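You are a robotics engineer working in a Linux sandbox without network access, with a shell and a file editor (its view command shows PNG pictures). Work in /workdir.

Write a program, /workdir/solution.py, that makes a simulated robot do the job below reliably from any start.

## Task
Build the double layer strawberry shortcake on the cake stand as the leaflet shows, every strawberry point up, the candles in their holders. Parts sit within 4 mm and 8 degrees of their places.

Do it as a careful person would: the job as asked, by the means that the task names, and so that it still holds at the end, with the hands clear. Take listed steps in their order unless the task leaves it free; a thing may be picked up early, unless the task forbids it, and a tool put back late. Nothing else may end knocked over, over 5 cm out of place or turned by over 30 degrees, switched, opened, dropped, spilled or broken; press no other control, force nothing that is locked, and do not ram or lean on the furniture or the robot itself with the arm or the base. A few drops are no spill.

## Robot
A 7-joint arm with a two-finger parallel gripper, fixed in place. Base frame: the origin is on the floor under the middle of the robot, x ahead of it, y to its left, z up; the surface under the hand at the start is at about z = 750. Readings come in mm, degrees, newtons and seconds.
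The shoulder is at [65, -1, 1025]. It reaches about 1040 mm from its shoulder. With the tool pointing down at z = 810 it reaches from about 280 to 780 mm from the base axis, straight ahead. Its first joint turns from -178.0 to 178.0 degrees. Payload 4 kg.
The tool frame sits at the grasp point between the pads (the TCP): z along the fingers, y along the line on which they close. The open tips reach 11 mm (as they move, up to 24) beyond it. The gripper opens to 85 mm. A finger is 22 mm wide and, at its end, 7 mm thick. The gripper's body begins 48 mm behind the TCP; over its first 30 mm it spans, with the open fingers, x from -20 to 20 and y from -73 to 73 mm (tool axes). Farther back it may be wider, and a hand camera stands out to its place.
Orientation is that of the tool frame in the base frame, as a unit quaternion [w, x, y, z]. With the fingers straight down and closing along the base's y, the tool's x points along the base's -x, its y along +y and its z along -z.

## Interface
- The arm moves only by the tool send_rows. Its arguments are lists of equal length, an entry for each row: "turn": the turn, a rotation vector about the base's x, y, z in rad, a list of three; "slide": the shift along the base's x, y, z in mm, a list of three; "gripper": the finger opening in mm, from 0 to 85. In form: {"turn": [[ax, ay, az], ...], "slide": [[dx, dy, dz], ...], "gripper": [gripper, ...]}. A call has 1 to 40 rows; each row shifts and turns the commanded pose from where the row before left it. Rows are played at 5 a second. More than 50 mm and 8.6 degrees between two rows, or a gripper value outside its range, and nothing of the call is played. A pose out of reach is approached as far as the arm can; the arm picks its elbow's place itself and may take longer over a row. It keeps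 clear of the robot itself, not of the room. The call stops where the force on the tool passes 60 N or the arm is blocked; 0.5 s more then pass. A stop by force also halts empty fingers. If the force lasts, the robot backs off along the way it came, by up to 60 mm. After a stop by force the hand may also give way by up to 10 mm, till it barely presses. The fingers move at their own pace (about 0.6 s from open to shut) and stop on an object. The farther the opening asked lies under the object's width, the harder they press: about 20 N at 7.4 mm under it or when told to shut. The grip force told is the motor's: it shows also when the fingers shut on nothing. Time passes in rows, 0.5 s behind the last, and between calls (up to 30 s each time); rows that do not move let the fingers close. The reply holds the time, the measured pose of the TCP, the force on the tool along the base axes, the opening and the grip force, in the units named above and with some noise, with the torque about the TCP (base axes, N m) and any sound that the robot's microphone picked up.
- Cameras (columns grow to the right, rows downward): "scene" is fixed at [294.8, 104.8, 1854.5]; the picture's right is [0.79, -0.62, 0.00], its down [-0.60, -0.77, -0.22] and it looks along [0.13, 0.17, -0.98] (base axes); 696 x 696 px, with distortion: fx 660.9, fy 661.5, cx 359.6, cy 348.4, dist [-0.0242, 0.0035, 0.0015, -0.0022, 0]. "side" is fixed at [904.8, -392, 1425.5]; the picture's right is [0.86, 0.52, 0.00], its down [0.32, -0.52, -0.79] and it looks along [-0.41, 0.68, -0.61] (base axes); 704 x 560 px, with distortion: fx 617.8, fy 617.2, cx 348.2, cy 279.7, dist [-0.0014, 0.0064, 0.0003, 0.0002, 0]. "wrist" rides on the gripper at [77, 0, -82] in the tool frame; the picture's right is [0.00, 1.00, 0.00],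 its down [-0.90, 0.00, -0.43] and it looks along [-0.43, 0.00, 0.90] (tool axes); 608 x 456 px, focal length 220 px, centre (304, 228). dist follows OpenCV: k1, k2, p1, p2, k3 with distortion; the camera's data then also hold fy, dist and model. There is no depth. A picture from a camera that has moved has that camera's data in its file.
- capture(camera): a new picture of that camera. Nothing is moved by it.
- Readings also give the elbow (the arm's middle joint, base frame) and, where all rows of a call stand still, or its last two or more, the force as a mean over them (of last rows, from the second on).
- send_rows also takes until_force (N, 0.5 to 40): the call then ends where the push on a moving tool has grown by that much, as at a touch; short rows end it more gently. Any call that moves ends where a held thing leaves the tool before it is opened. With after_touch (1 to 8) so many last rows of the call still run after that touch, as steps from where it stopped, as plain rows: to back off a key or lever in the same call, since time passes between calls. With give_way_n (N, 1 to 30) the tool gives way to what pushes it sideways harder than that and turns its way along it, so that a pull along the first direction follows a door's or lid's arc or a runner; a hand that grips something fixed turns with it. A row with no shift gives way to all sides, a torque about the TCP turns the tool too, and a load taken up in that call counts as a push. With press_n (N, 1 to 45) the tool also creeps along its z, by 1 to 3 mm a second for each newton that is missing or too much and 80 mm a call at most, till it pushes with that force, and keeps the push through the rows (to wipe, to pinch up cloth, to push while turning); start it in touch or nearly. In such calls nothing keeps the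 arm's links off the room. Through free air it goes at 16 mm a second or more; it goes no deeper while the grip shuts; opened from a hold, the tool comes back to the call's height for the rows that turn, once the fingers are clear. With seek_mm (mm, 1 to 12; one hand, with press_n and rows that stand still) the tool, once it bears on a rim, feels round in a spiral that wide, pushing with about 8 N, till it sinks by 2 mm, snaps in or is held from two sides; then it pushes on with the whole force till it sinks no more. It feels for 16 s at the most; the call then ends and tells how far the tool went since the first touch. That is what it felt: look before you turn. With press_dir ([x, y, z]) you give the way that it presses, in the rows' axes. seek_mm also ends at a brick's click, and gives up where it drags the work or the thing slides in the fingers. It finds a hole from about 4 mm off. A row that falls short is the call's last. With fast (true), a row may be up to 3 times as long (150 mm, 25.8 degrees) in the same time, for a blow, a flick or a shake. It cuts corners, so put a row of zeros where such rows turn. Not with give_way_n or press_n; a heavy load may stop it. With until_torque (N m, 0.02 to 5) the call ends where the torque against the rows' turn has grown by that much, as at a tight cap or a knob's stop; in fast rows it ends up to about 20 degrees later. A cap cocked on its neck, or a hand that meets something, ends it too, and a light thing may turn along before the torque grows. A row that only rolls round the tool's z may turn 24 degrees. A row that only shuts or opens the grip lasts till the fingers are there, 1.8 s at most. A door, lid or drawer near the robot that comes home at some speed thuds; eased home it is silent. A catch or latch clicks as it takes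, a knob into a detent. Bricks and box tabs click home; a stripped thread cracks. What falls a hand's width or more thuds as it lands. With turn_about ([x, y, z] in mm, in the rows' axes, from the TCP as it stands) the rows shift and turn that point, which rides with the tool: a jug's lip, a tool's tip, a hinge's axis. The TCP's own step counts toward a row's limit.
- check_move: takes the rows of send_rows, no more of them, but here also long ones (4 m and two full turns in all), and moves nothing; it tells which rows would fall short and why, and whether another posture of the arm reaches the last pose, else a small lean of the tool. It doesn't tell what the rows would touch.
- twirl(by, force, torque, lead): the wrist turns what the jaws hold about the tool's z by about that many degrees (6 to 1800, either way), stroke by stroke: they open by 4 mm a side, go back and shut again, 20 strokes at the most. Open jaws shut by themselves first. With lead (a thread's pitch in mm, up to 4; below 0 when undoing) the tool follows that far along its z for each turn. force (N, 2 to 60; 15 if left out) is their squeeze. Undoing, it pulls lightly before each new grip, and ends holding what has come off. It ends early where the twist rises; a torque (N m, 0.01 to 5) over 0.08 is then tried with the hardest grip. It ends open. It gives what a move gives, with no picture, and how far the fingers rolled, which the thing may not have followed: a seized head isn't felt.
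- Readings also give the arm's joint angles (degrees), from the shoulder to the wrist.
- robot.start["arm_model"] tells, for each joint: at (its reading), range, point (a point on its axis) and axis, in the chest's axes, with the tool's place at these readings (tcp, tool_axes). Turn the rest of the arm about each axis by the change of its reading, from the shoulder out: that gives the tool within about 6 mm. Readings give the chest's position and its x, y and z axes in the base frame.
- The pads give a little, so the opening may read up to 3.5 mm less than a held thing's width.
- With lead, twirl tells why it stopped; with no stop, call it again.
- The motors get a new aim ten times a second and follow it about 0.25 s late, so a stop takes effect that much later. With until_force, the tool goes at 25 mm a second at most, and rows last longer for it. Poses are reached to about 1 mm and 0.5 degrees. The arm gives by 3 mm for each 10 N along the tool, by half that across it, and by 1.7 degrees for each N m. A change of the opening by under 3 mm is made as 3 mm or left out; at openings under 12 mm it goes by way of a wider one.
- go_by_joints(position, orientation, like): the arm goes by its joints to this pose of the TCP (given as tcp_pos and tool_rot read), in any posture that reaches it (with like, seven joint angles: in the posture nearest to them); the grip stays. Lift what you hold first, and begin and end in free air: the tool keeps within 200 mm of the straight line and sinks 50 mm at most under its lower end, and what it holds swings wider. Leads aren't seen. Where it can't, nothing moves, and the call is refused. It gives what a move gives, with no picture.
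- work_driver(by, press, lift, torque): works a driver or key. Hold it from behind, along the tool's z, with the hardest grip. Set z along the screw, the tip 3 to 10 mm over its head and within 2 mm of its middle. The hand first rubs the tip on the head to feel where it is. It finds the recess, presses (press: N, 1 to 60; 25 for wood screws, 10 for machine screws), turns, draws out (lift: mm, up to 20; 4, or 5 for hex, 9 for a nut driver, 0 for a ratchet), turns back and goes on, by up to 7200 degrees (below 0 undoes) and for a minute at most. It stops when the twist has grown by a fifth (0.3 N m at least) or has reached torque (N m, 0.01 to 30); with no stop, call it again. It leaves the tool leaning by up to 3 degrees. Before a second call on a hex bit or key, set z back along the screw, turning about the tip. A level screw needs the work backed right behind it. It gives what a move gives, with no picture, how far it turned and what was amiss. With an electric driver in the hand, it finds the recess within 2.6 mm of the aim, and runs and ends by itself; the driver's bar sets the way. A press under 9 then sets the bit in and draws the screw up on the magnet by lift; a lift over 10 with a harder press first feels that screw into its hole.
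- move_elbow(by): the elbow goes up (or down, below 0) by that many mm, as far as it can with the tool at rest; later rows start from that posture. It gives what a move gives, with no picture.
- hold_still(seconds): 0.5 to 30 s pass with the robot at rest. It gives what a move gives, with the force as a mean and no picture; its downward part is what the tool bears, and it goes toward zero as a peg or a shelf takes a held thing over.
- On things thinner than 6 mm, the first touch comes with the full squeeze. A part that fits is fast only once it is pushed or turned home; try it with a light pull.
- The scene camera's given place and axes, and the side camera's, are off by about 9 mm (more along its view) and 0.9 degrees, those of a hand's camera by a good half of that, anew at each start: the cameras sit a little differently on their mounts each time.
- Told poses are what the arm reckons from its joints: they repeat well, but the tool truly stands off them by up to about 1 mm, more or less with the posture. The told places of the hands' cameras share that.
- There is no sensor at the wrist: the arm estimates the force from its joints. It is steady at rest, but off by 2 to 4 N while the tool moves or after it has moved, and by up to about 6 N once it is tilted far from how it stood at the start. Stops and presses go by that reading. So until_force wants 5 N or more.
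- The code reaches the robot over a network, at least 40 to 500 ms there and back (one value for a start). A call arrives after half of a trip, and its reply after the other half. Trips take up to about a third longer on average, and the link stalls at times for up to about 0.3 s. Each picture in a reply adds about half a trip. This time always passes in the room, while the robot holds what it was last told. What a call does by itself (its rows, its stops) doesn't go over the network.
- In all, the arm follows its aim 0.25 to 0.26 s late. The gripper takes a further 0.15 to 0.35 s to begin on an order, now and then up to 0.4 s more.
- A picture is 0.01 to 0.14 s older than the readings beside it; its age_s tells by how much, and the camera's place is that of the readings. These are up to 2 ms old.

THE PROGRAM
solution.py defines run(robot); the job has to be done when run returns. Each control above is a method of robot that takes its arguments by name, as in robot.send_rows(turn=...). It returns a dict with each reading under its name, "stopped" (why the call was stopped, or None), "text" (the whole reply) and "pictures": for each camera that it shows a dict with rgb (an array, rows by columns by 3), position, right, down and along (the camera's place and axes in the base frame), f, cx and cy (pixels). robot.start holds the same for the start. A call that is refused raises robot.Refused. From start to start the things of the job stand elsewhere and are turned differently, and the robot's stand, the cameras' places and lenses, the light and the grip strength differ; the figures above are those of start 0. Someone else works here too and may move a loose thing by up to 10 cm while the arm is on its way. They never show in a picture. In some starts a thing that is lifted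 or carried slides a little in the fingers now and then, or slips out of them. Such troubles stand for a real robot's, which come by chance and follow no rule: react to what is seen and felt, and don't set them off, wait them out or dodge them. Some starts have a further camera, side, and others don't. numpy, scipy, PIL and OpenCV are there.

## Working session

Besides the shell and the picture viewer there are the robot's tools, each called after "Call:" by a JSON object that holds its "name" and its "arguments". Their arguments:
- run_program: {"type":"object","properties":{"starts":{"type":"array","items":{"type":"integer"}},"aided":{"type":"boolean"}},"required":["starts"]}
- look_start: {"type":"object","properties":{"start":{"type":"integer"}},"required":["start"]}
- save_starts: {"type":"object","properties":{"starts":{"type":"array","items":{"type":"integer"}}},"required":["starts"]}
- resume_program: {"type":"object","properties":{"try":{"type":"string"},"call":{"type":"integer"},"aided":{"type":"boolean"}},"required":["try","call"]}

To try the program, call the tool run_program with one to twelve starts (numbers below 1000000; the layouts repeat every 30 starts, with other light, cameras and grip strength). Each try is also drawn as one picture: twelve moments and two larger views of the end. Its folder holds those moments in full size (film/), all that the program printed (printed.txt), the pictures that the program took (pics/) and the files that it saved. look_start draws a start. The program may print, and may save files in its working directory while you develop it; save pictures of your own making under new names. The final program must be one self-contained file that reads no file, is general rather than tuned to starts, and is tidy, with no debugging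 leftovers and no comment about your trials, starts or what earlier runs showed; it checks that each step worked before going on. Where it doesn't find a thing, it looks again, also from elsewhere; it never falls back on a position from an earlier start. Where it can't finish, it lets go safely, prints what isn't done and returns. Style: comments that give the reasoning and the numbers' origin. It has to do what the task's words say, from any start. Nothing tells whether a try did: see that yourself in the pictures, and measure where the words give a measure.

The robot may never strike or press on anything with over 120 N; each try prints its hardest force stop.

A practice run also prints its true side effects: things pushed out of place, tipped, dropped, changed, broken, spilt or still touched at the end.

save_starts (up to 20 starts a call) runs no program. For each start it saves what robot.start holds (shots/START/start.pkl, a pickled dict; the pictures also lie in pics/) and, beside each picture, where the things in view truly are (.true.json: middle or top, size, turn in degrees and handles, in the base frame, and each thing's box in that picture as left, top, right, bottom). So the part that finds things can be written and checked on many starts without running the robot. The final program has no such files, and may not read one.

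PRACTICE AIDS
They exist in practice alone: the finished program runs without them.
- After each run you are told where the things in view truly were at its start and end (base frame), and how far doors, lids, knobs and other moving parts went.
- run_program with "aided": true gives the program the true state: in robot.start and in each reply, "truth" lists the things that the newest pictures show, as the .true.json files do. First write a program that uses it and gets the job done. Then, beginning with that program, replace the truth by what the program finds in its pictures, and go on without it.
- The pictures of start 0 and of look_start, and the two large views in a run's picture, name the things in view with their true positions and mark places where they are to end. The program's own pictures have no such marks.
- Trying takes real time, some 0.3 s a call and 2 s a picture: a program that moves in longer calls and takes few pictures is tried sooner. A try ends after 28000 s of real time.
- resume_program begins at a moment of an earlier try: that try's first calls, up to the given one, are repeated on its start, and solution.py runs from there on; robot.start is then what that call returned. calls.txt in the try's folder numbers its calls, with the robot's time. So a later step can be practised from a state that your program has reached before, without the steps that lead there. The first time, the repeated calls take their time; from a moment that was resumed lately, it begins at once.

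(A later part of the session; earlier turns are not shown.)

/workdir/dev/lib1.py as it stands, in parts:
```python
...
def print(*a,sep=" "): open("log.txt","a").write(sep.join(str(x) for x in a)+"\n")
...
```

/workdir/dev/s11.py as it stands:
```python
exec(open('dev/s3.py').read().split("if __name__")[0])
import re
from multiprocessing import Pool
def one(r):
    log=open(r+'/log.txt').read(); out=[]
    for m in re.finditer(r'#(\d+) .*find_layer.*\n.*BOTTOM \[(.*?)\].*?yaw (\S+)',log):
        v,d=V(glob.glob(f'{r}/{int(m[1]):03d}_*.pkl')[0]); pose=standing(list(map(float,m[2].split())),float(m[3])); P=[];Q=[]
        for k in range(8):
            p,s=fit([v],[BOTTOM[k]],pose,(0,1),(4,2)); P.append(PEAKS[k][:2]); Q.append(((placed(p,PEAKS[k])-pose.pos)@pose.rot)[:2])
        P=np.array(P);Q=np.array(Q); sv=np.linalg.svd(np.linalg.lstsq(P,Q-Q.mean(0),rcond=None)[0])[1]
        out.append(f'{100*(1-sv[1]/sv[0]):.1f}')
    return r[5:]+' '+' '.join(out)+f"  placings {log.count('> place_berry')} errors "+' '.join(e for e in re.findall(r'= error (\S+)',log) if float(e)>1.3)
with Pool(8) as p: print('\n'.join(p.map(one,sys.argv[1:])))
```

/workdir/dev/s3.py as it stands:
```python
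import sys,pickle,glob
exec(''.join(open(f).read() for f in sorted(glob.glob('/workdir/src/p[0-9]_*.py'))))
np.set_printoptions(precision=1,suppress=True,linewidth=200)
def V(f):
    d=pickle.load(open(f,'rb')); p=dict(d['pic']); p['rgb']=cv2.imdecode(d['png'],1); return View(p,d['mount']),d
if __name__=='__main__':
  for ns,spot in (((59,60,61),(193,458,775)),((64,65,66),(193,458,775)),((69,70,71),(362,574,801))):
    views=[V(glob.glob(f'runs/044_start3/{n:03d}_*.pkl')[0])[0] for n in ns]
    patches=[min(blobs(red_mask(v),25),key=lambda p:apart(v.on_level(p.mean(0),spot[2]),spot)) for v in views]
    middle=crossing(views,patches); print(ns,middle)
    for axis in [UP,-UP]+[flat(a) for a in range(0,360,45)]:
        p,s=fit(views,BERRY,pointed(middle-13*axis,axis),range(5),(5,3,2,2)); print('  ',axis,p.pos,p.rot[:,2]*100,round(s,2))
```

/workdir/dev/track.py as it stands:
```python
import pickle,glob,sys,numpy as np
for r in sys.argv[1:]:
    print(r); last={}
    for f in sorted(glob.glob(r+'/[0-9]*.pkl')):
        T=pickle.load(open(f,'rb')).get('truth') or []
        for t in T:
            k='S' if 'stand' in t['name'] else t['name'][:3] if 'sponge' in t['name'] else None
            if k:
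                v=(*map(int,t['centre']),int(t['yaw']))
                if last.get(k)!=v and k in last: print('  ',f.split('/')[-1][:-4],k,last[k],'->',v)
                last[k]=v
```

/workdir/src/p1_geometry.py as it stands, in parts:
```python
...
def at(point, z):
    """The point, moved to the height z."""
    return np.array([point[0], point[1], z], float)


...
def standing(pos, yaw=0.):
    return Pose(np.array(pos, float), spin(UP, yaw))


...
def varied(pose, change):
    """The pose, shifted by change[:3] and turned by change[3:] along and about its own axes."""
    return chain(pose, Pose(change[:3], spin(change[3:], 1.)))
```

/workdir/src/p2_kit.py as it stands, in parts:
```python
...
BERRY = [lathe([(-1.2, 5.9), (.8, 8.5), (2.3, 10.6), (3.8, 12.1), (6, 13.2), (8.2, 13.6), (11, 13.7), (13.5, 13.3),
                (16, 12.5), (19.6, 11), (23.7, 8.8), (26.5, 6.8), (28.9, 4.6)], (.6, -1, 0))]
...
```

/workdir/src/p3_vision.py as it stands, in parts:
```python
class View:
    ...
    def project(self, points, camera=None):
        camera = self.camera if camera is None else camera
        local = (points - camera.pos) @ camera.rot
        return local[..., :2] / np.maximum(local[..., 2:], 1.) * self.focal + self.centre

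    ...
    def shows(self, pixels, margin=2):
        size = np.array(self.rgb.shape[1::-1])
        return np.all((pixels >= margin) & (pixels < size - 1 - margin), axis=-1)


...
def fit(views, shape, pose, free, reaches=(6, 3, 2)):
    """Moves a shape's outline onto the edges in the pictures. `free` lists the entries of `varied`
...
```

View /workdir/runs/066_start40/film.png

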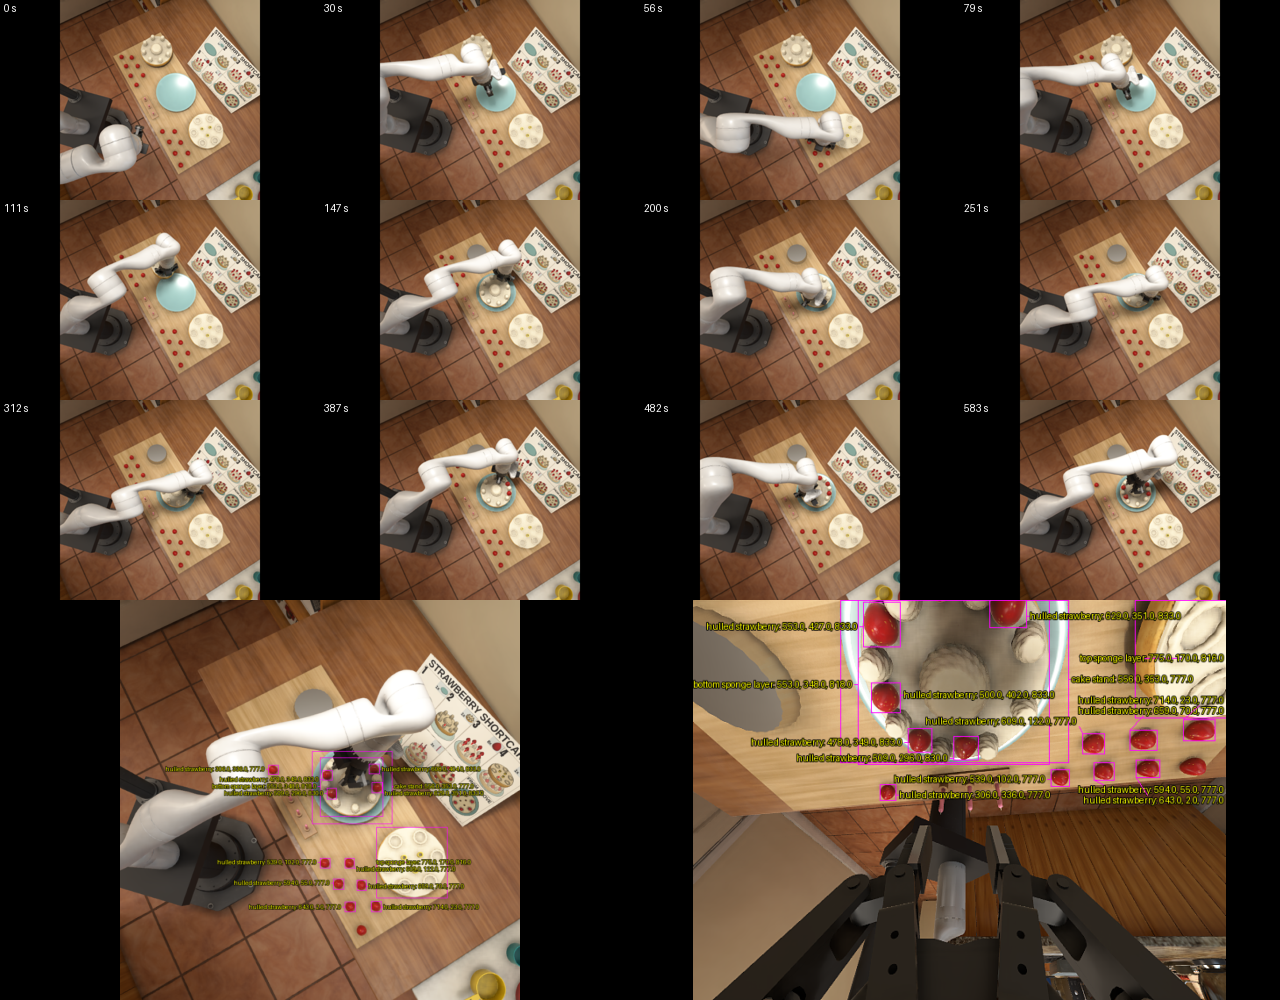

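```bash
cd /workdir && tail -52 runs/066_start40/log.txt | grep -v 'lead' | cut -c1-220; python dev/s11.py runs/066_*; python dev/track.py runs/066_start40 runs/066_start33
```

```text
    fit approach BOTTOM [551.8 352.5 824.1] moved [1.3 0.1 0. ] yaw -0.4 tilt 0.0 share 0.34 | vs truth [-3.2  0.5 -0.4] tilt 0 yaw -45.0
#41 c211 t488 find_layer [504.4, 319.3, 934.9] w28.0/0.9 F [1.6, 0.4, 1.2]
    fit find_layer BOTTOM [556.4 352.2 824.1] moved [-0.  -0.2  0. ] yaw -22.3 tilt 0.0 share 0.36 | vs truth [ 1.4  0.2 -0.4] tilt 0 yaw -45.0
#42 c213 t493 place_berry [503.2, 299.3, 901.7] w28.0/0.6 F [0.5, 1.8, 0.8]
    fit place_berry BERRY [502.9 299.  871.1] moved [ 0.5  0.4 -0. ] yaw -20.3 tilt 0.6 share 0.69 | vs truth [ 0.   0.1 -0.9] tilt 0
#43 c215 t496 shows_held [486.4, 323.7, 863.3] w27.2/0.1 F [2.0, -0.7, 2.2]
    fit shows_held BERRY [497.7 312.  851.6] moved [ 12.1 -11.   18.9] yaw -20.3 tilt 0.6 share 0.33 | vs truth [-11.2   9.1  29.6] tilt 115
  RAISE place_berry Dropped('what was held slipped out of the fingers')
> recover_berry c215 t496
#44 c216 t496 find_stray [486.4, 323.7, 863.3] w27.2/0.1 F [2.0, -0.7, 2.2]
> inspect c216 t496
#45 c218 t502 inspect [370.4, 349.8, 908.5] w60.5/0.0 F [1.6, 0.5, 0.3]
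#46 c220 t506 inspect [502.3, 301.8, 908.7] w60.5/0.0 F [-0.1, 2.2, 1.6]
#47 c222 t509 inspect [482.7, 161.7, 908.9] w60.5/0.1 F [1.7, 1.4, 0.5]
  = inspect [497.2 311.7 842.9] yaw 71.4 axis [ 74.2 -57.  -35.3] [([509.0, 303.0, 837.0], 109.0, 115)]
  grip take_berry 32.7 -> 33.3/0.1 Fz 10.3
  grip take_berry -1 -> 33.3/0.2 Fz 10.6
  grip take_berry 37.7 -> 38.7/0.1 Fz 3.6
  grip take_berry 32.1 -> 32.0/0.0 Fz 5.1
  grip take_berry -1 -> 32.0/0.1 Fz 4.9
  grip take_berry 37.7 -> 39.2/0.1 Fz 2.1
  grip take_berry 31.6 -> 31.2/0.1 Fz 2.8
  grip take_berry -1 -> 31.7/0.0 Fz 4.4
  grip take_berry 37.7 -> 38.4/0.1 Fz 4.2
  grip take_berry 31.4 -> 31.2/0.1 Fz 4.8
  grip take_berry -1 -> 31.2/0.2 Fz 4.2
  grip take_berry 37.7 -> 38.1/0.1 Fz 4.0
  grip take_berry 31.2 -> 30.7/0.0 Fz 2.5
  grip take_berry -1 -> 30.7/0.2 Fz 2.5
  grip take_berry 37.7 -> 38.4/0.1 Fz 4.4
  grip take_berry 30.9 -> 31.2/0.1 Fz 4.0
  grip take_berry -1 -> 31.2/0.1 Fz 4.4
  grip take_berry 37.7 -> 38.4/0.1 Fz 4.7
  grip take_berry 30.6 -> 30.7/0.1 Fz 4.0
  grip take_berry -1 -> 30.7/0.1 Fz 4.8
  grip take_berry 37.7 -> 38.7/0.1 Fz 1.5
  grip take_berry 30.2 -> 30.1/0.0 Fz 4.3
  grip take_berry -1 -> 30.1/0.1 Fz 5.7
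  grip take_berry 37.7 -> 38.4/0.0 Fz 4.4
  grip take_berry 29.8 -> 29.6/0.0 Fz 3.6
  grip take_berry -1 -> 29.6/0.1 Fz 3.8
  grip take_berry 37.7 -> 38.7/0.2 Fz 1.6
  grip take_berry 29.4 -> 28.0/0.0 Fz 3.4
  grip take_berry -1 -> 28.0/0.0 Fz 3.5
  grip take_berry 37.7 -> 38.4/0.0 Fz 3.6
  grip take_berry 28.9 -> 27.5/0.0 Fz 4.5
  grip take_berry -1 -> 27.5/0.1 Fz 3.8
  grip take_berry 37.7 -> 38.7/0.2 Fz 2.5
  RAISE recover_berry Trouble('a place is out of reach')
  RAISE fill Trouble('a place is out of reach')
066_start30 0.6 2.9 1.6 2.3  placings 17 errors 1.73 1.6 1.82 1.55
066_start32 0.5 0.4 0.3  placings 14 errors 1.32
066_start33 0.7 0.2 0.1 0.4  placings 15 errors 2.29 1.43
066_start36 0.5 2.0 0.6 0.9  placings 15 errors 2.05 1.41
066_start40 0.7 3.7 3.1 2.8 3.0 3.2 1.5 2.0 2.5 1.5 2.2  placings 6 errors 
066_start43 0.4 3.2 2.6 3.0 3.4 2.7  placings 15 errors 1.34
066_start46 0.6 0.2 0.2 0.4  placings 15 errors 1.48 1.65 1.43
066_start48 0.5 0.7 0.6  placings 15 errors 1.56 2.19
066_start49 0.5 3.1 2.2  placings 16 errors 1.37 1.59 2.35 1.34
066_start65 0.7 0.4 0.2 0.3  placings 14 errors 1.69 1.48
066_start71 0.5 0.3 0.2  placings 14 errors 1.32 1.59
066_start75 0.7 3.4 1.5 2.2  placings 14 errors 1.45
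runs/066_start40
   013_find_stand bot (372, 572, 825, -35) -> (548, 350, 821, -38)
   015_find_layer bot (548, 350, 821, -38) -> (556, 351, 821, -44)
   016_find_layer bot (556, 351, 821, -44) -> (556, 351, 821, -45)
   019_find_layer bot (556, 351, 821, -45) -> (556, 352, 821, -45)
   019_find_layer top (775, 170, 816, -35) -> (776, 170, 816, -35)
   021_find_layer bot (556, 352, 821, -45) -> (555, 352, 821, -45)
   021_find_layer top (776, 170, 816, -35) -> (775, 170, 816, -35)
runs/066_start33
   014_find_stand bot (363, 584, 825, -35) -> (543, 363, 821, -40)
   016_find_layer bot (543, 363, 821, -40) -> (549, 365, 821, -45)
   048_find_layer top (767, 181, 816, -35) -> (549, 364, 883, -44)
   049_find_layer top (549, 364, 883, -44) -> (548, 365, 883, -44)
   050_find_layer bot (549, 365, 821, -45) -> (549, 366, 821, -45)
   050_find_layer top (548, 365, 883, -44) -> (548, 366, 883, -45)
   053_place_berry bot (549, 366, 821, -45) -> (549, 365, 821, -45)
   053_place_berry top (548, 366, 883, -45) -> (549, 366, 883, -45)
   062_place_berry bot (549, 365, 821, -45) -> (549, 366, 821, -45)
   068_place_berry bot (549, 366, 821, -45) -> (549, 365, 821, -45)
   072_place_candle bot (549, 365, 821, -45) -> (549, 366, 821, -45)
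```

```bash
cd /workdir && for d in runs/065_* runs/066_*; do echo "$d $(grep -h strength $d/log.txt | sed 's/.*strength//' | cut -c1-5) $(grep -h 'grip draw_bottom' $d/log.txt | head -3| sed 's/.*->//;s/Fz.*//' | tr '\n' ' ') $(grep -A6 'grip draw_bottom 40' $d/log.txt | grep 'fit find_layer' | head -1 | sed 's/.*BOTTOM//;s/moved.*yaw \(.*\) tilt 0.0 share.*/\1/') $(grep -h 'fit find_stand' $d/log.txt | tail -1 | sed 's/.*STAND//;s/moved.*//')"; done > /tmp/a.txt; python dev/s11.py runs/065_* runs/066_* | sed 's/placings.*//' | cut -d' ' -f3- > /tmp/b.txt; paste /tmp/a.txt /tmp/b.txt; sed -n '/> place_bottom/,/> place_top/p' runs/066_start33/log.txt | grep -v 'grip\|lead\|pick_berry\|^>\|approach' | cut -c1-190 | head -60
```

```text
runs/065_start31  31.6  25.7/1.9   22.8/4.5   20.7/8.4    [538.3 361.1 823.9] 5.8  [544.2 363.4 761.7] 	1.2 0.7 0.2  
runs/065_start34  16.1  26.1/1.3   24.1/4.5   22.1/6.4    [542.2 363.5 824.5] 5.7  [548.  364.8 762.3] 	0.3 0.5  
runs/065_start35  20.4  26.0/2.4   22.8/5.1   20.8/6.8    [530.7 376.2 823.7] 5.5  [537.2 377.3 761.5] 	2.0 0.5 1.5 1.6  
runs/065_start36  21.6  25.8/0.6   22.8/4.9   20.7/7.9    [542.7 363.7 824. ] 2.4  [546.1 364.3 761.8] 	1.7 1.3 0.6  
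runs/065_start37  17.3  25.7/2.0   23.2/3.0   21.6/6.6    [564.4 345.2 824.5] 6.6  [569.6 347.  762.3] 	0.3 0.5 0.1  
runs/065_start38  23.3  26.1/1.0   23.2/4.1   20.9/9.0    [531.4 374.1 823.6] 4.4  [535.6 375.7 761.4] 	2.2 2.5 2.2  
runs/065_start39  23.2  25.5/1.0   23.2/4.5   21.2/8.0    [527.2 373.  824.6] 5.7  [533.5 375.3 762.4] 	0.5 0.4 0.4  
runs/065_start41  22.3  25.6/2.3   23.6/4.8   21.2/7.9    [543.7 362.2 824.1] 2.4  [546.9 364.4 761.9] 	0.2 0.1  
runs/065_start42  18.9  25.5/2.0   22.8/4.0   20.7/8.1    [539.9 361.9 824.7] 9.5  [548.5 365.7 762.5] 	3.4 2.3 1.7 3.6  
runs/065_start44  26.3  25.7/2.9   20.5/25.5   20.5/6.3    [538.3 367.6 824.3] 6.0  [546.2 369.9 762.1] 	2.4 2.0  
runs/065_start45  32.8  25.5/0.6   23.7/0.1   20.4/8.0    [539.2 372.7 824.5] 2.4  [543.5 373.7 762.3] 	1.4 0.8  
runs/065_start47  18.5  25.6/1.9   23.2/3.7   21.2/7.2    [540.8 362.4 824.9] 6.5  [547.5 364.8 762.7] 	0.2 0.3 0.7  
runs/066_start30  34.5  25.1/2.8   22.4/5.3   20.5/7.8    [538.7 361.9 824.4] 5.6  [547.1 364.5 762.2] 	2.9 1.6 2.3  
runs/066_start32  23.5  25.6/3.2   23.2/5.2   21.1/8.3    [526.7 377.9 824. ] 4.2  [531.2 378.9 761.8] 	0.4 0.3  
runs/066_start33  22.8  25.6/2.3   22.8/3.8   20.8/6.8    [545.5 362.7 824.6] 5.2  [550.  365.5 762.4] 	0.2 0.1 0.4  
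runs/066_start36  21.7  25.8/1.2   22.8/4.7   20.7/7.8    [542.1 363.5 824.1] 2.1  [546.4 364.3 761.9] 	2.0 0.6 0.9  
runs/066_start40  32.3  25.6/1.0   22.7/3.9   20.0/8.5    [548.5 350.3 824.1] 6.8  [555.5 353.  761.9] 	3.7 3.1 2.8 3.0 3.2 1.5 2.0 2.5 1.5 2.2  
runs/066_start43  26.4  25.5/1.2   20.1/27.0   20.1/8.0    [536.5 360.3 824.2] 8.2  [546.6 364.5 762. ] 	3.2 2.6 3.0 3.4 2.7  
runs/066_start46  23.1  25.6/2.5   23.2/4.4   21.6/6.2    [539.8 362.3 824.4] 5.3  [546.5 364.5 762.2] 	0.2 0.2 0.4  
runs/066_start48  35.1  25.6/3.0   22.7/4.7   20.9/8.4    [544.2 365.  824.5] 2.2  [547.  365.9 762.3] 	0.7 0.6  
runs/066_start49  29.2  25.6/2.3   31.9/0.0   20.3/8.8    [586.3 340.1 824.3] 5.7  [593.9 343.2 762.1] 	3.1 2.2  
runs/066_start65  17.2  25.5/2.1   23.7/3.7   22.1/6.4    [532.6 375.7 824.6] 7.3  [539.  377.8 762.4] 	0.4 0.2 0.3  
runs/066_start71  20.2  25.6/0.8   23.7/4.8   21.6/7.3    [542.9 362.4 824.5] 5.8  [547.9 364.9 762.3] 	0.3 0.2  
runs/066_start75  30.4  25.7/2.1   31.7/0.1   20.5/7.1    [536.5 371.4 824.1] 4.1  [541.7 373.7 761.9] 	3.4 1.5 2.2  
#13 c31 t90 draw_bottom [408.0, 517.5, 904.1] w39.6/0.1 F [-2.6, -1.2, -3.5]
#14 c44 t137 find_stand [498.1, 331.2, 938.3] w84.8/0.0 F [-2.1, -1.6, -0.7]
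    fit find_stand STAND [550.  365.5 762.4] moved [-7.2 -3.2  0. ] yaw 0.0 tilt 0.0 share 0.65 | vs truth [3.  0.5 0.4] tilt 0
#15 c46 t139 find_layer [499.8, 329.8, 935.2] w84.8/0.1 F [-1.7, 0.8, 0.6]
    fit find_layer BOTTOM [545.5 362.7 824.6] moved [0.6 1.1 0. ] yaw 5.2 tilt 0.0 share 0.61 | vs truth [ 2.5 -0.3  0.1] tilt 0 yaw -40.0
  = nudge [549.1 361.5 824.6] yaw 2.6 axis [  0.   0. 100.] [([543.0, 363.0, 821.0], -40.0, 0)]
  = nudge [550.  365.5 824.6] yaw -0.1 axis [  0.   0. 100.] [([543.0, 363.0, 821.0], -40.0, 0)]
#16 c58 t168 find_layer [499.1, 331.1, 935.6] w85.2/0.0 F [-2.5, -0.5, 1.3]
    fit find_layer BOTTOM [551.5 365.5 824.6] moved [1.5 0.  0. ] yaw -0.3 tilt 0.0 share 0.62 | vs truth [2.5 0.5 0.1] tilt 0 yaw -45.0
  = nudge [550.  365.4 824.6] yaw -0.1 axis [  0.   0. 100.] [([549.0, 365.0, 821.0], -45.0, 0)]
#17 c65 t184 find_layer [499.4, 331.5, 935.2] w84.8/0.1 F [-1.3, 1.1, -0.3]
    fit find_layer BOTTOM [551.2 365.5 824.6] moved [1.2 0.1 0. ] yaw -0.2 tilt 0.0 share 0.62 | vs truth [2.2 0.5 0.1] tilt 0 yaw -45.0
#19 c82 t215 place_berry [627.0, 365.1, 901.0] w27.2/0.8 F [-1.6, 0.6, -0.7]
    fit place_berry BERRY [628.1 365.4 870.2] moved [1.  0.1 0. ] yaw -43.5 tilt 0.2 share 0.76 | vs truth [ 2.1 -0.5  0.2] tilt 0
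#20 c89 t226 place_berry [626.3, 364.7, 900.8] w36.8/0.0 F [-2.3, 0.5, 0.4]
    fit place_berry BERRY [627.6 365.7 824.6] moved [0.3 0.5 0. ] yaw 0.0 tilt 0.0 share 0.77 | vs truth [ 1.6 -0.3 -0.4] tilt 0
  = error 0.62
#22 c100 t248 place_berry [605.2, 418.3, 900.6] w27.6/1.9 F [-1.9, -0.1, -1.1]
    fit place_berry BERRY [604.1 418.8 869.9] moved [-0.9 -0.   0. ] yaw -33.5 tilt 0.6 share 0.67 | vs truth [ 0.2 -0.1 -0.1] tilt 1
#23 c108 t260 place_berry [606.4, 418.9, 901.1] w37.6/0.0 F [-0.8, 0.0, -0.9]
    fit place_berry BERRY [605.7 418.9 824.6] moved [ 0.5 -0.1  0. ] yaw 0.0 tilt 0.0 share 0.73 | vs truth [ 0.7 -0.1 -0.4] tilt 0
  = error 0.5
#25 c119 t281 place_berry [551.4, 440.7, 901.4] w28.0/0.7 F [-1.7, -0.4, -0.5]
    fit place_berry BERRY [550.4 439.9 869.7] moved [-0.5 -1.4  0. ] yaw -27.9 tilt 0.2 share 0.76 | vs truth [ 0.4 -0.1 -0.3] tilt 0
    fit place_berry BERRY [552.4 440.  872.1] moved [2.  0.1 2.4] yaw -27.9 tilt 0.2 share 0.83 | vs truth [2.4 0.1 2.1] tilt 0
#26 c127 t293 place_berry [550.6, 442.2, 899.2] w36.8/0.1 F [-0.7, -0.4, -0.7]
    fit place_berry BERRY [549.3 441.5 824.6] moved [-2.3 -0.   0. ] yaw 0.0 tilt 0.0 share 0.68 | vs truth [ 0.3 -0.5 -0.4] tilt 0
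  = error 2.29
#28 c141 t311 shows_held [550.9, 441.6, 900.9] w28.0/0.2 F [-2.3, -1.1, -0.4]
    fit shows_held BERRY [553.4 440.8 872.8] moved [ 1.9 -0.3  2.7] yaw -0.8 tilt 1.0 share 0.80 | vs truth [ 3.2 -0.   2.8] tilt 1
#29 c142 t311 place_berry [550.9, 441.6, 900.9] w28.0/0.2 F [-2.3, -1.1, -0.4]
    fit place_berry BERRY [551.2 440.8 870.1] moved [-0.3 -0.3  0. ] yaw -0.8 tilt 1.0 share 0.67 | vs truth [ 1.  -0.1  0.1] tilt 1
#30 c150 t324 place_berry [551.2, 442.6, 900.6] w36.8/0.1 F [-1.2, 0.3, -0.7]
    fit place_berry BERRY [552.  442.  824.6] moved [0.4 0.6 0. ] yaw 0.0 tilt 0.0 share 0.73 | vs truth [ 1.   0.  -0.4] tilt 0
  = error 0.71
#32 c161 t342 place_berry [498.1, 420.2, 902.4] w27.6/1.7 F [-3.5, -0.9, -0.8]
    fit place_berry BERRY [498.6 419.4 870.7] moved [ 0.1 -0.2  0. ] yaw -20.5 tilt 0.7 share 0.74 | vs truth [ 1.4 -0.6  0.7] tilt 1
#33 c169 t354 place_berry [497.4, 420.4, 902.2] w37.6/0.2 F [-1.1, 0.2, -2.7]
    fit place_berry BERRY [497.4 419.2 824.6] moved [-0.3 -0.2  0. ] yaw 0.0 tilt 0.0 share 0.74 | vs truth [ 1.4  0.2 -0.4] tilt 0
  = error 0.41
#35 c180 t373 place_berry [475.1, 366.1, 901.2] w27.6/2.3 F [-0.3, -1.4, -2.0]
    fit place_berry BERRY [475.8 365.1 870.2] moved [ 0.3 -0.8  0. ] yaw -20.4 tilt 0.4 share 0.73 | vs truth [1.7 0.1 0.2] tilt 0
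#36 c186 t382 place_berry [475.0, 367.3, 901.6] w37.6/0.1 F [-2.9, -1.7, -2.3]
    fit place_berry BERRY [475.5 365.4 824.6] moved [ 0.2 -0.4  0. ] yaw 0.0 tilt 0.0 share 0.74 | vs truth [ 1.5 -0.6 -0.4] tilt 0
  = error 0.46
#38 c197 t403 place_berry [497.0, 311.7, 900.8] w28.0/1.2 F [-1.1, 1.6, -1.6]
    fit place_berry BERRY [495.8 312.2 870.3] moved [-1.   0.2  0. ] yaw -20.0 tilt 0.5 share 0.70 | vs truth [0.8 0.1 0.3] tilt 1
#39 c205 t415 place_berry [498.6, 311.7, 900.8] w36.8/0.1 F [-2.9, 0.3, -4.5]
    fit place_berry BERRY [497.3 311.9 824.6] moved [ 0.1 -0.1  0. ] yaw 0.0 tilt 0.0 share 0.75 | vs truth [ 0.3 -0.1 -0.4] tilt 0
  = error 0.12
#41 c215 t433 place_berry [550.5, 288.9, 900.8] w27.6/1.0 F [-1.4, -0.7, -1.6]
    fit place_berry BERRY [550.  288.5 870. ] moved [-0.4 -0.7  0. ] yaw -21.2 tilt 0.4 share 0.70 | vs truth [ 1.1 -0.5  0. ] tilt 1
#42 c223 t445 place_berry [551.0, 289.6, 900.7] w37.6/0.1 F [-0.4, -2.7, -2.0]
    fit place_berry BERRY [550.5 289.  824.6] moved [-0.4 -0.5  0. ] yaw 0.0 tilt 0.0 share 0.70 | vs truth [ 0.5 -0.  -0.4] tilt 0
  = error 0.64
#44 c240 t470 place_berry [604.2, 311.1, 901.5] w26.8/1.6 F [-1.2, 0.0, -0.9]
    fit place_berry BERRY [605.3 310.9 869.9] moved [ 0.7 -0.4  0. ] yaw 15.6 tilt 0.5 share 0.62 | vs truth [ 2.2 -0.2  0.9] tilt 1
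#45 c245 t477 place_berry [603.5, 311.8, 902.4] w36.8/0.0 F [-1.7, -0.8, -1.7]
    fit place_berry BERRY [604.5 311.2 824.6] moved [-0.3 -0.3  0. ] yaw 0.0 tilt 0.0 share 0.71 | vs truth [ 1.5 -0.8 -0.4] tilt 0
  = error 0.43
```

```bash
cd /workdir && cat > dev/b1.py <<'EOF'
exec(open('dev/s3.py').read().split("if __name__")[0])
import re
from multiprocessing import Pool
def one(r):
    out=r[5:]+' '+re.search(r'mount (\[.*?\])',open(r+'/log.txt').read())[1]; fs=sorted(glob.glob(r+'/[0-9]*.pkl')); mount=V(fs[-1])[1]['mount']; board=V(fs[-1])[1]['board']
    for f in fs:
        if not re.search('overview|calibrate|check_berries|find_stand',f): continue
        v,d=V(f); v.camera=varied(v.told,mount); E=[]
        for t in d['truth']:
            if 'straw' in t['name'] and t['tilt']==0:
                z=t['centre'][2]; z=board+(0 if z<800 else 62.2 if z<870 else 132.8)
                if not v.shows(v.project(np.array(t['centre'])),12): continue
                if 'check' in f and z<800: continue
                p,s=fit([v],BERRY,standing(at(t['centre'],z)),(0,1),(4,2))
                if s>.7: E.append((p.pos-t['centre'])[:2])
        if E: out+=f"\n    {f.split('/')[-1][:12]} {np.mean(E,0)} sd {np.std(E,0)} n{len(E)}" if len(sys.argv)<4 else (f" {np.mean(E,0)}" if 'check' in f else '')
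    return out
with Pool(8) as p: print('\n'.join(p.map(one,sys.argv[1:])))
EOF
python dev/b1.py runs/066_start33 runs/066_start48; python dev/b1.py runs/06[56]_*; grep -A12 '> survey' runs/066_start33/log.txt | cut -c1-150
```

```text
066_start33 [  2.   -6.  -11.6  -0.2  -0.5  -0. ]
    001_overview [1.5 0. ] sd [0.6 0.8] n13
    003_calibrat [0.2 0.8] sd [0.5 0.6] n7
    004_calibrat [1.7 0.2] sd [0.3 0.4] n7
    005_calibrat [1.7 0.2] sd [0.3 0.5] n7
    006_calibrat [ 1.6 -0.1] sd [0.3 0.4] n6
    007_calibrat [ 1.5 -0.4] sd [0.3 0.9] n8
    008_calibrat [ 1.5 -0.4] sd [0.4 0.3] n6
    010_find_sta [ 1.1 -0.2] sd [0.9 1.1] n10
    014_find_sta [ 0.9 -0.2] sd [1.2 1.2] n10
    046_check_be [1.8 0.1] sd [0.7 0.7] n8
    069_check_be [1.8 0.1] sd [0.9 0.6] n5
    079_check_be [1.6 0. ] sd [0.7 0.6] n5
066_start48 [ 2.7  6.4  3.1 -0.3 -0.   0.3]
    001_overview [-0.5  0.8] sd [0.3 0.2] n12
    003_calibrat [-0.6  0.7] sd [0.3 0.3] n7
    004_calibrat [-0.4  0.8] sd [0.3 0.3] n7
    005_calibrat [-0.5  0.5] sd [0.3 0.3] n6
    006_calibrat [-0.3  1.1] sd [0.3 0.1] n6
    007_calibrat [-0.3  0.7] sd [0.3 0.1] n6
    008_calibrat [-0.3  1. ] sd [0.3 0.2] n6
    010_find_sta [-0.5  0.9] sd [0.4 0.3] n8
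    013_find_sta [-0.5  1.1] sd [0.4 0.4] n8
    040_check_be [-0.3  0.8] sd [0.8 0.6] n8
    068_check_be [-0.5  1.3] sd [0.4 0.3] n5
    078_check_be [0.  0.9] sd [0.5 0.4] n5
065_start31 [-1.   1.6 -7.   0.5  0.  -0.1] [ 1.  -1.3] [ 0.7 -0.7] [ 1.1 -0.6]
065_start34 [ 1.4  7.6 -6.2 -0.3  0.  -0.3] [ 0.9 -0. ] [0.7 0.2] [1.1 0.1]
065_start35 [ 4.1 -3.1  3.5 -0.4 -0.5  0.1] [-0.9 -0.5] [-0.6 -0.6] [-0.4 -0.9]
065_start36 [ 2.5  2.6 -9.9  0.3  0.2  0.6] [-0.7 -0.5] [-0.5  0.1] [-0.5 -0. ] [-0.5 -0.4]
065_start37 [-3.3  3.1 -5.7  0.7 -0.3  0.4] [-0.1  0. ] [-0.3  0.1] [-0.2  0.3]
065_start38 [ 1.  -2.2 -1.6  0.2  0.3  0.7] [-0.2 -0.5] [0.4 0.3] [ 0.2 -0.1]
065_start39 [-1.2  1.1 -2.1 -0.6 -0.2  0.7] [-0.6  0.1] [-1.1  0.5] [-0.7  0.5]
065_start41 [ 4.5  0.3  1.4  0.3  0.3 -0. ] [-0.6 -0.2] [ 0.2 -0. ] [-0.3 -0.3]
065_start42 [ 4.4 -0.7  6.7  0.2 -0.4  0. ] [0.9 0.6] [1.1 0.9] [1.  0.9]
065_start44 [-0.5  1.9  0.8  0.1 -0.2 -0.2] [0.4 0. ] [0.6 0.5] [ 0.3 -0.3]
065_start45 [-1.4  2.9 -0.9  0.2  0.2 -0.6] [ 1.5 -0.1] [ 1.4 -0.1] [ 1.9 -0.1]
065_start47 [ 2.7  5.7 -5.  -0.7 -0.7  0.5] [-0.1  0.3] [-0.1  0.2] [-0.  0.]
066_start30 [-1.9  1.2  9.3  0.2 -0.4  0.3] [-0.3 -0.1] [-0.5 -0.4] [-0.  -0.2]
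066_start32 [-5.9 -2.4 -1.4  0.6 -0.3 -0.2] [-0.  -0.6] [-0.7 -0.4] [-0.3 -0.6]
066_start33 [  2.   -6.  -11.6  -0.2  -0.5  -0. ] [1.8 0.1] [1.8 0.1] [1.6 0. ]
066_start36 [  2.4   2.9 -10.1   0.3   0.2   0.6] [-0.7 -0.5] [-0.9 -0.2] [-0.8 -0.5]
066_start40 [ 0.8 -0.6 -6.5 -0.1 -0.1  0. ]
066_start43 [ 0.2 -1.2 -2.8 -0.   0.4  0.1] [0.1 0. ] [-0.2  0. ] [-0.1  0.3]
066_start46 [ 5.4 -0.8 -3.4 -0.1  0.3  0.1] [-0.2 -0.3] [-0.2 -0.3] [-0.3 -0.2]
066_start48 [ 2.7  6.4  3.1 -0.3 -0.   0.3] [-0.3  0.8] [-0.5  1.3] [0.  0.9]
066_start49 [-1.3 -0.4 -0.1  0.1  0.1 -0. ] [-0.2  0. ] [-0.3  0.2] [-0.1  0.2]
066_start65 [ 0.5 -4.4  4.4  0.9  0.2 -0.3] [ 0.5 -0.6] [0.4 0.1] [ 0.2 -0.5]
066_start71 [ -3.8  -3.  -12.7   0.1   0.1   0.6] [ 0.8 -0.3] [0.4 0.3] [0.8 0.3]
066_start75 [ 1.7  1.1 -1.6 -0.2  0.3  0.4] [0.8 0.4] [0.1 0.8] [0.6 0.8]
> survey c0 t0
  grip overview -1 -> 85.2/0.0 Fz -0.9
#1 c3 t10 overview [454.3, 298.3, 1091.0] w85.2/0.0 F [-0.4, -0.6, -0.9]
  STOP feel_height stopped in row 28: the force on the tool changed by as much  [544.7, 364.7, 810.1] 0.0 22.9
#2 c9 t29 feel_height [493.7, 330.8, 996.1] w85.2/0.0 F [-3.4, 0.4, -0.3]
#3 c11 t33 calibrate_camera [203.0, 361.3, 907.5] w85.2/0.0 F [0.6, -1.8, -0.8]
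#4 c13 t39 calibrate_camera [255.4, 432.1, 922.7] w85.2/0.0 F [-0.8, 1.1, -1.1]
#5 c15 t47 calibrate_camera [299.3, 393.0, 910.0] w85.2/0.0 F [-2.8, 2.1, 0.7]
#6 c17 t53 calibrate_camera [621.8, 68.5, 922.8] w85.2/0.1 F [-4.2, 0.8, -1.1]
#7 c19 t58 calibrate_camera [601.0, 56.6, 921.0] w85.2/0.2 F [-3.4, -0.2, -0.4]
#8 c21 t63 calibrate_camera [602.9, 123.6, 910.2] w85.2/0.0 F [-2.6, -2.1, -1.8]
#9 c23 t70 find_layer [715.1, 163.6, 932.1] w85.2/0.1 F [-2.4, -1.4, -1.3]
    fit find_layer TOP [767.8 180.3 828.4] moved [0.  0.5 0. ] yaw -35.1 tilt 0.0 share 0.66 | vs truth [ 0.8 -0.7  0.4] tilt 0 yaw -35.0
```

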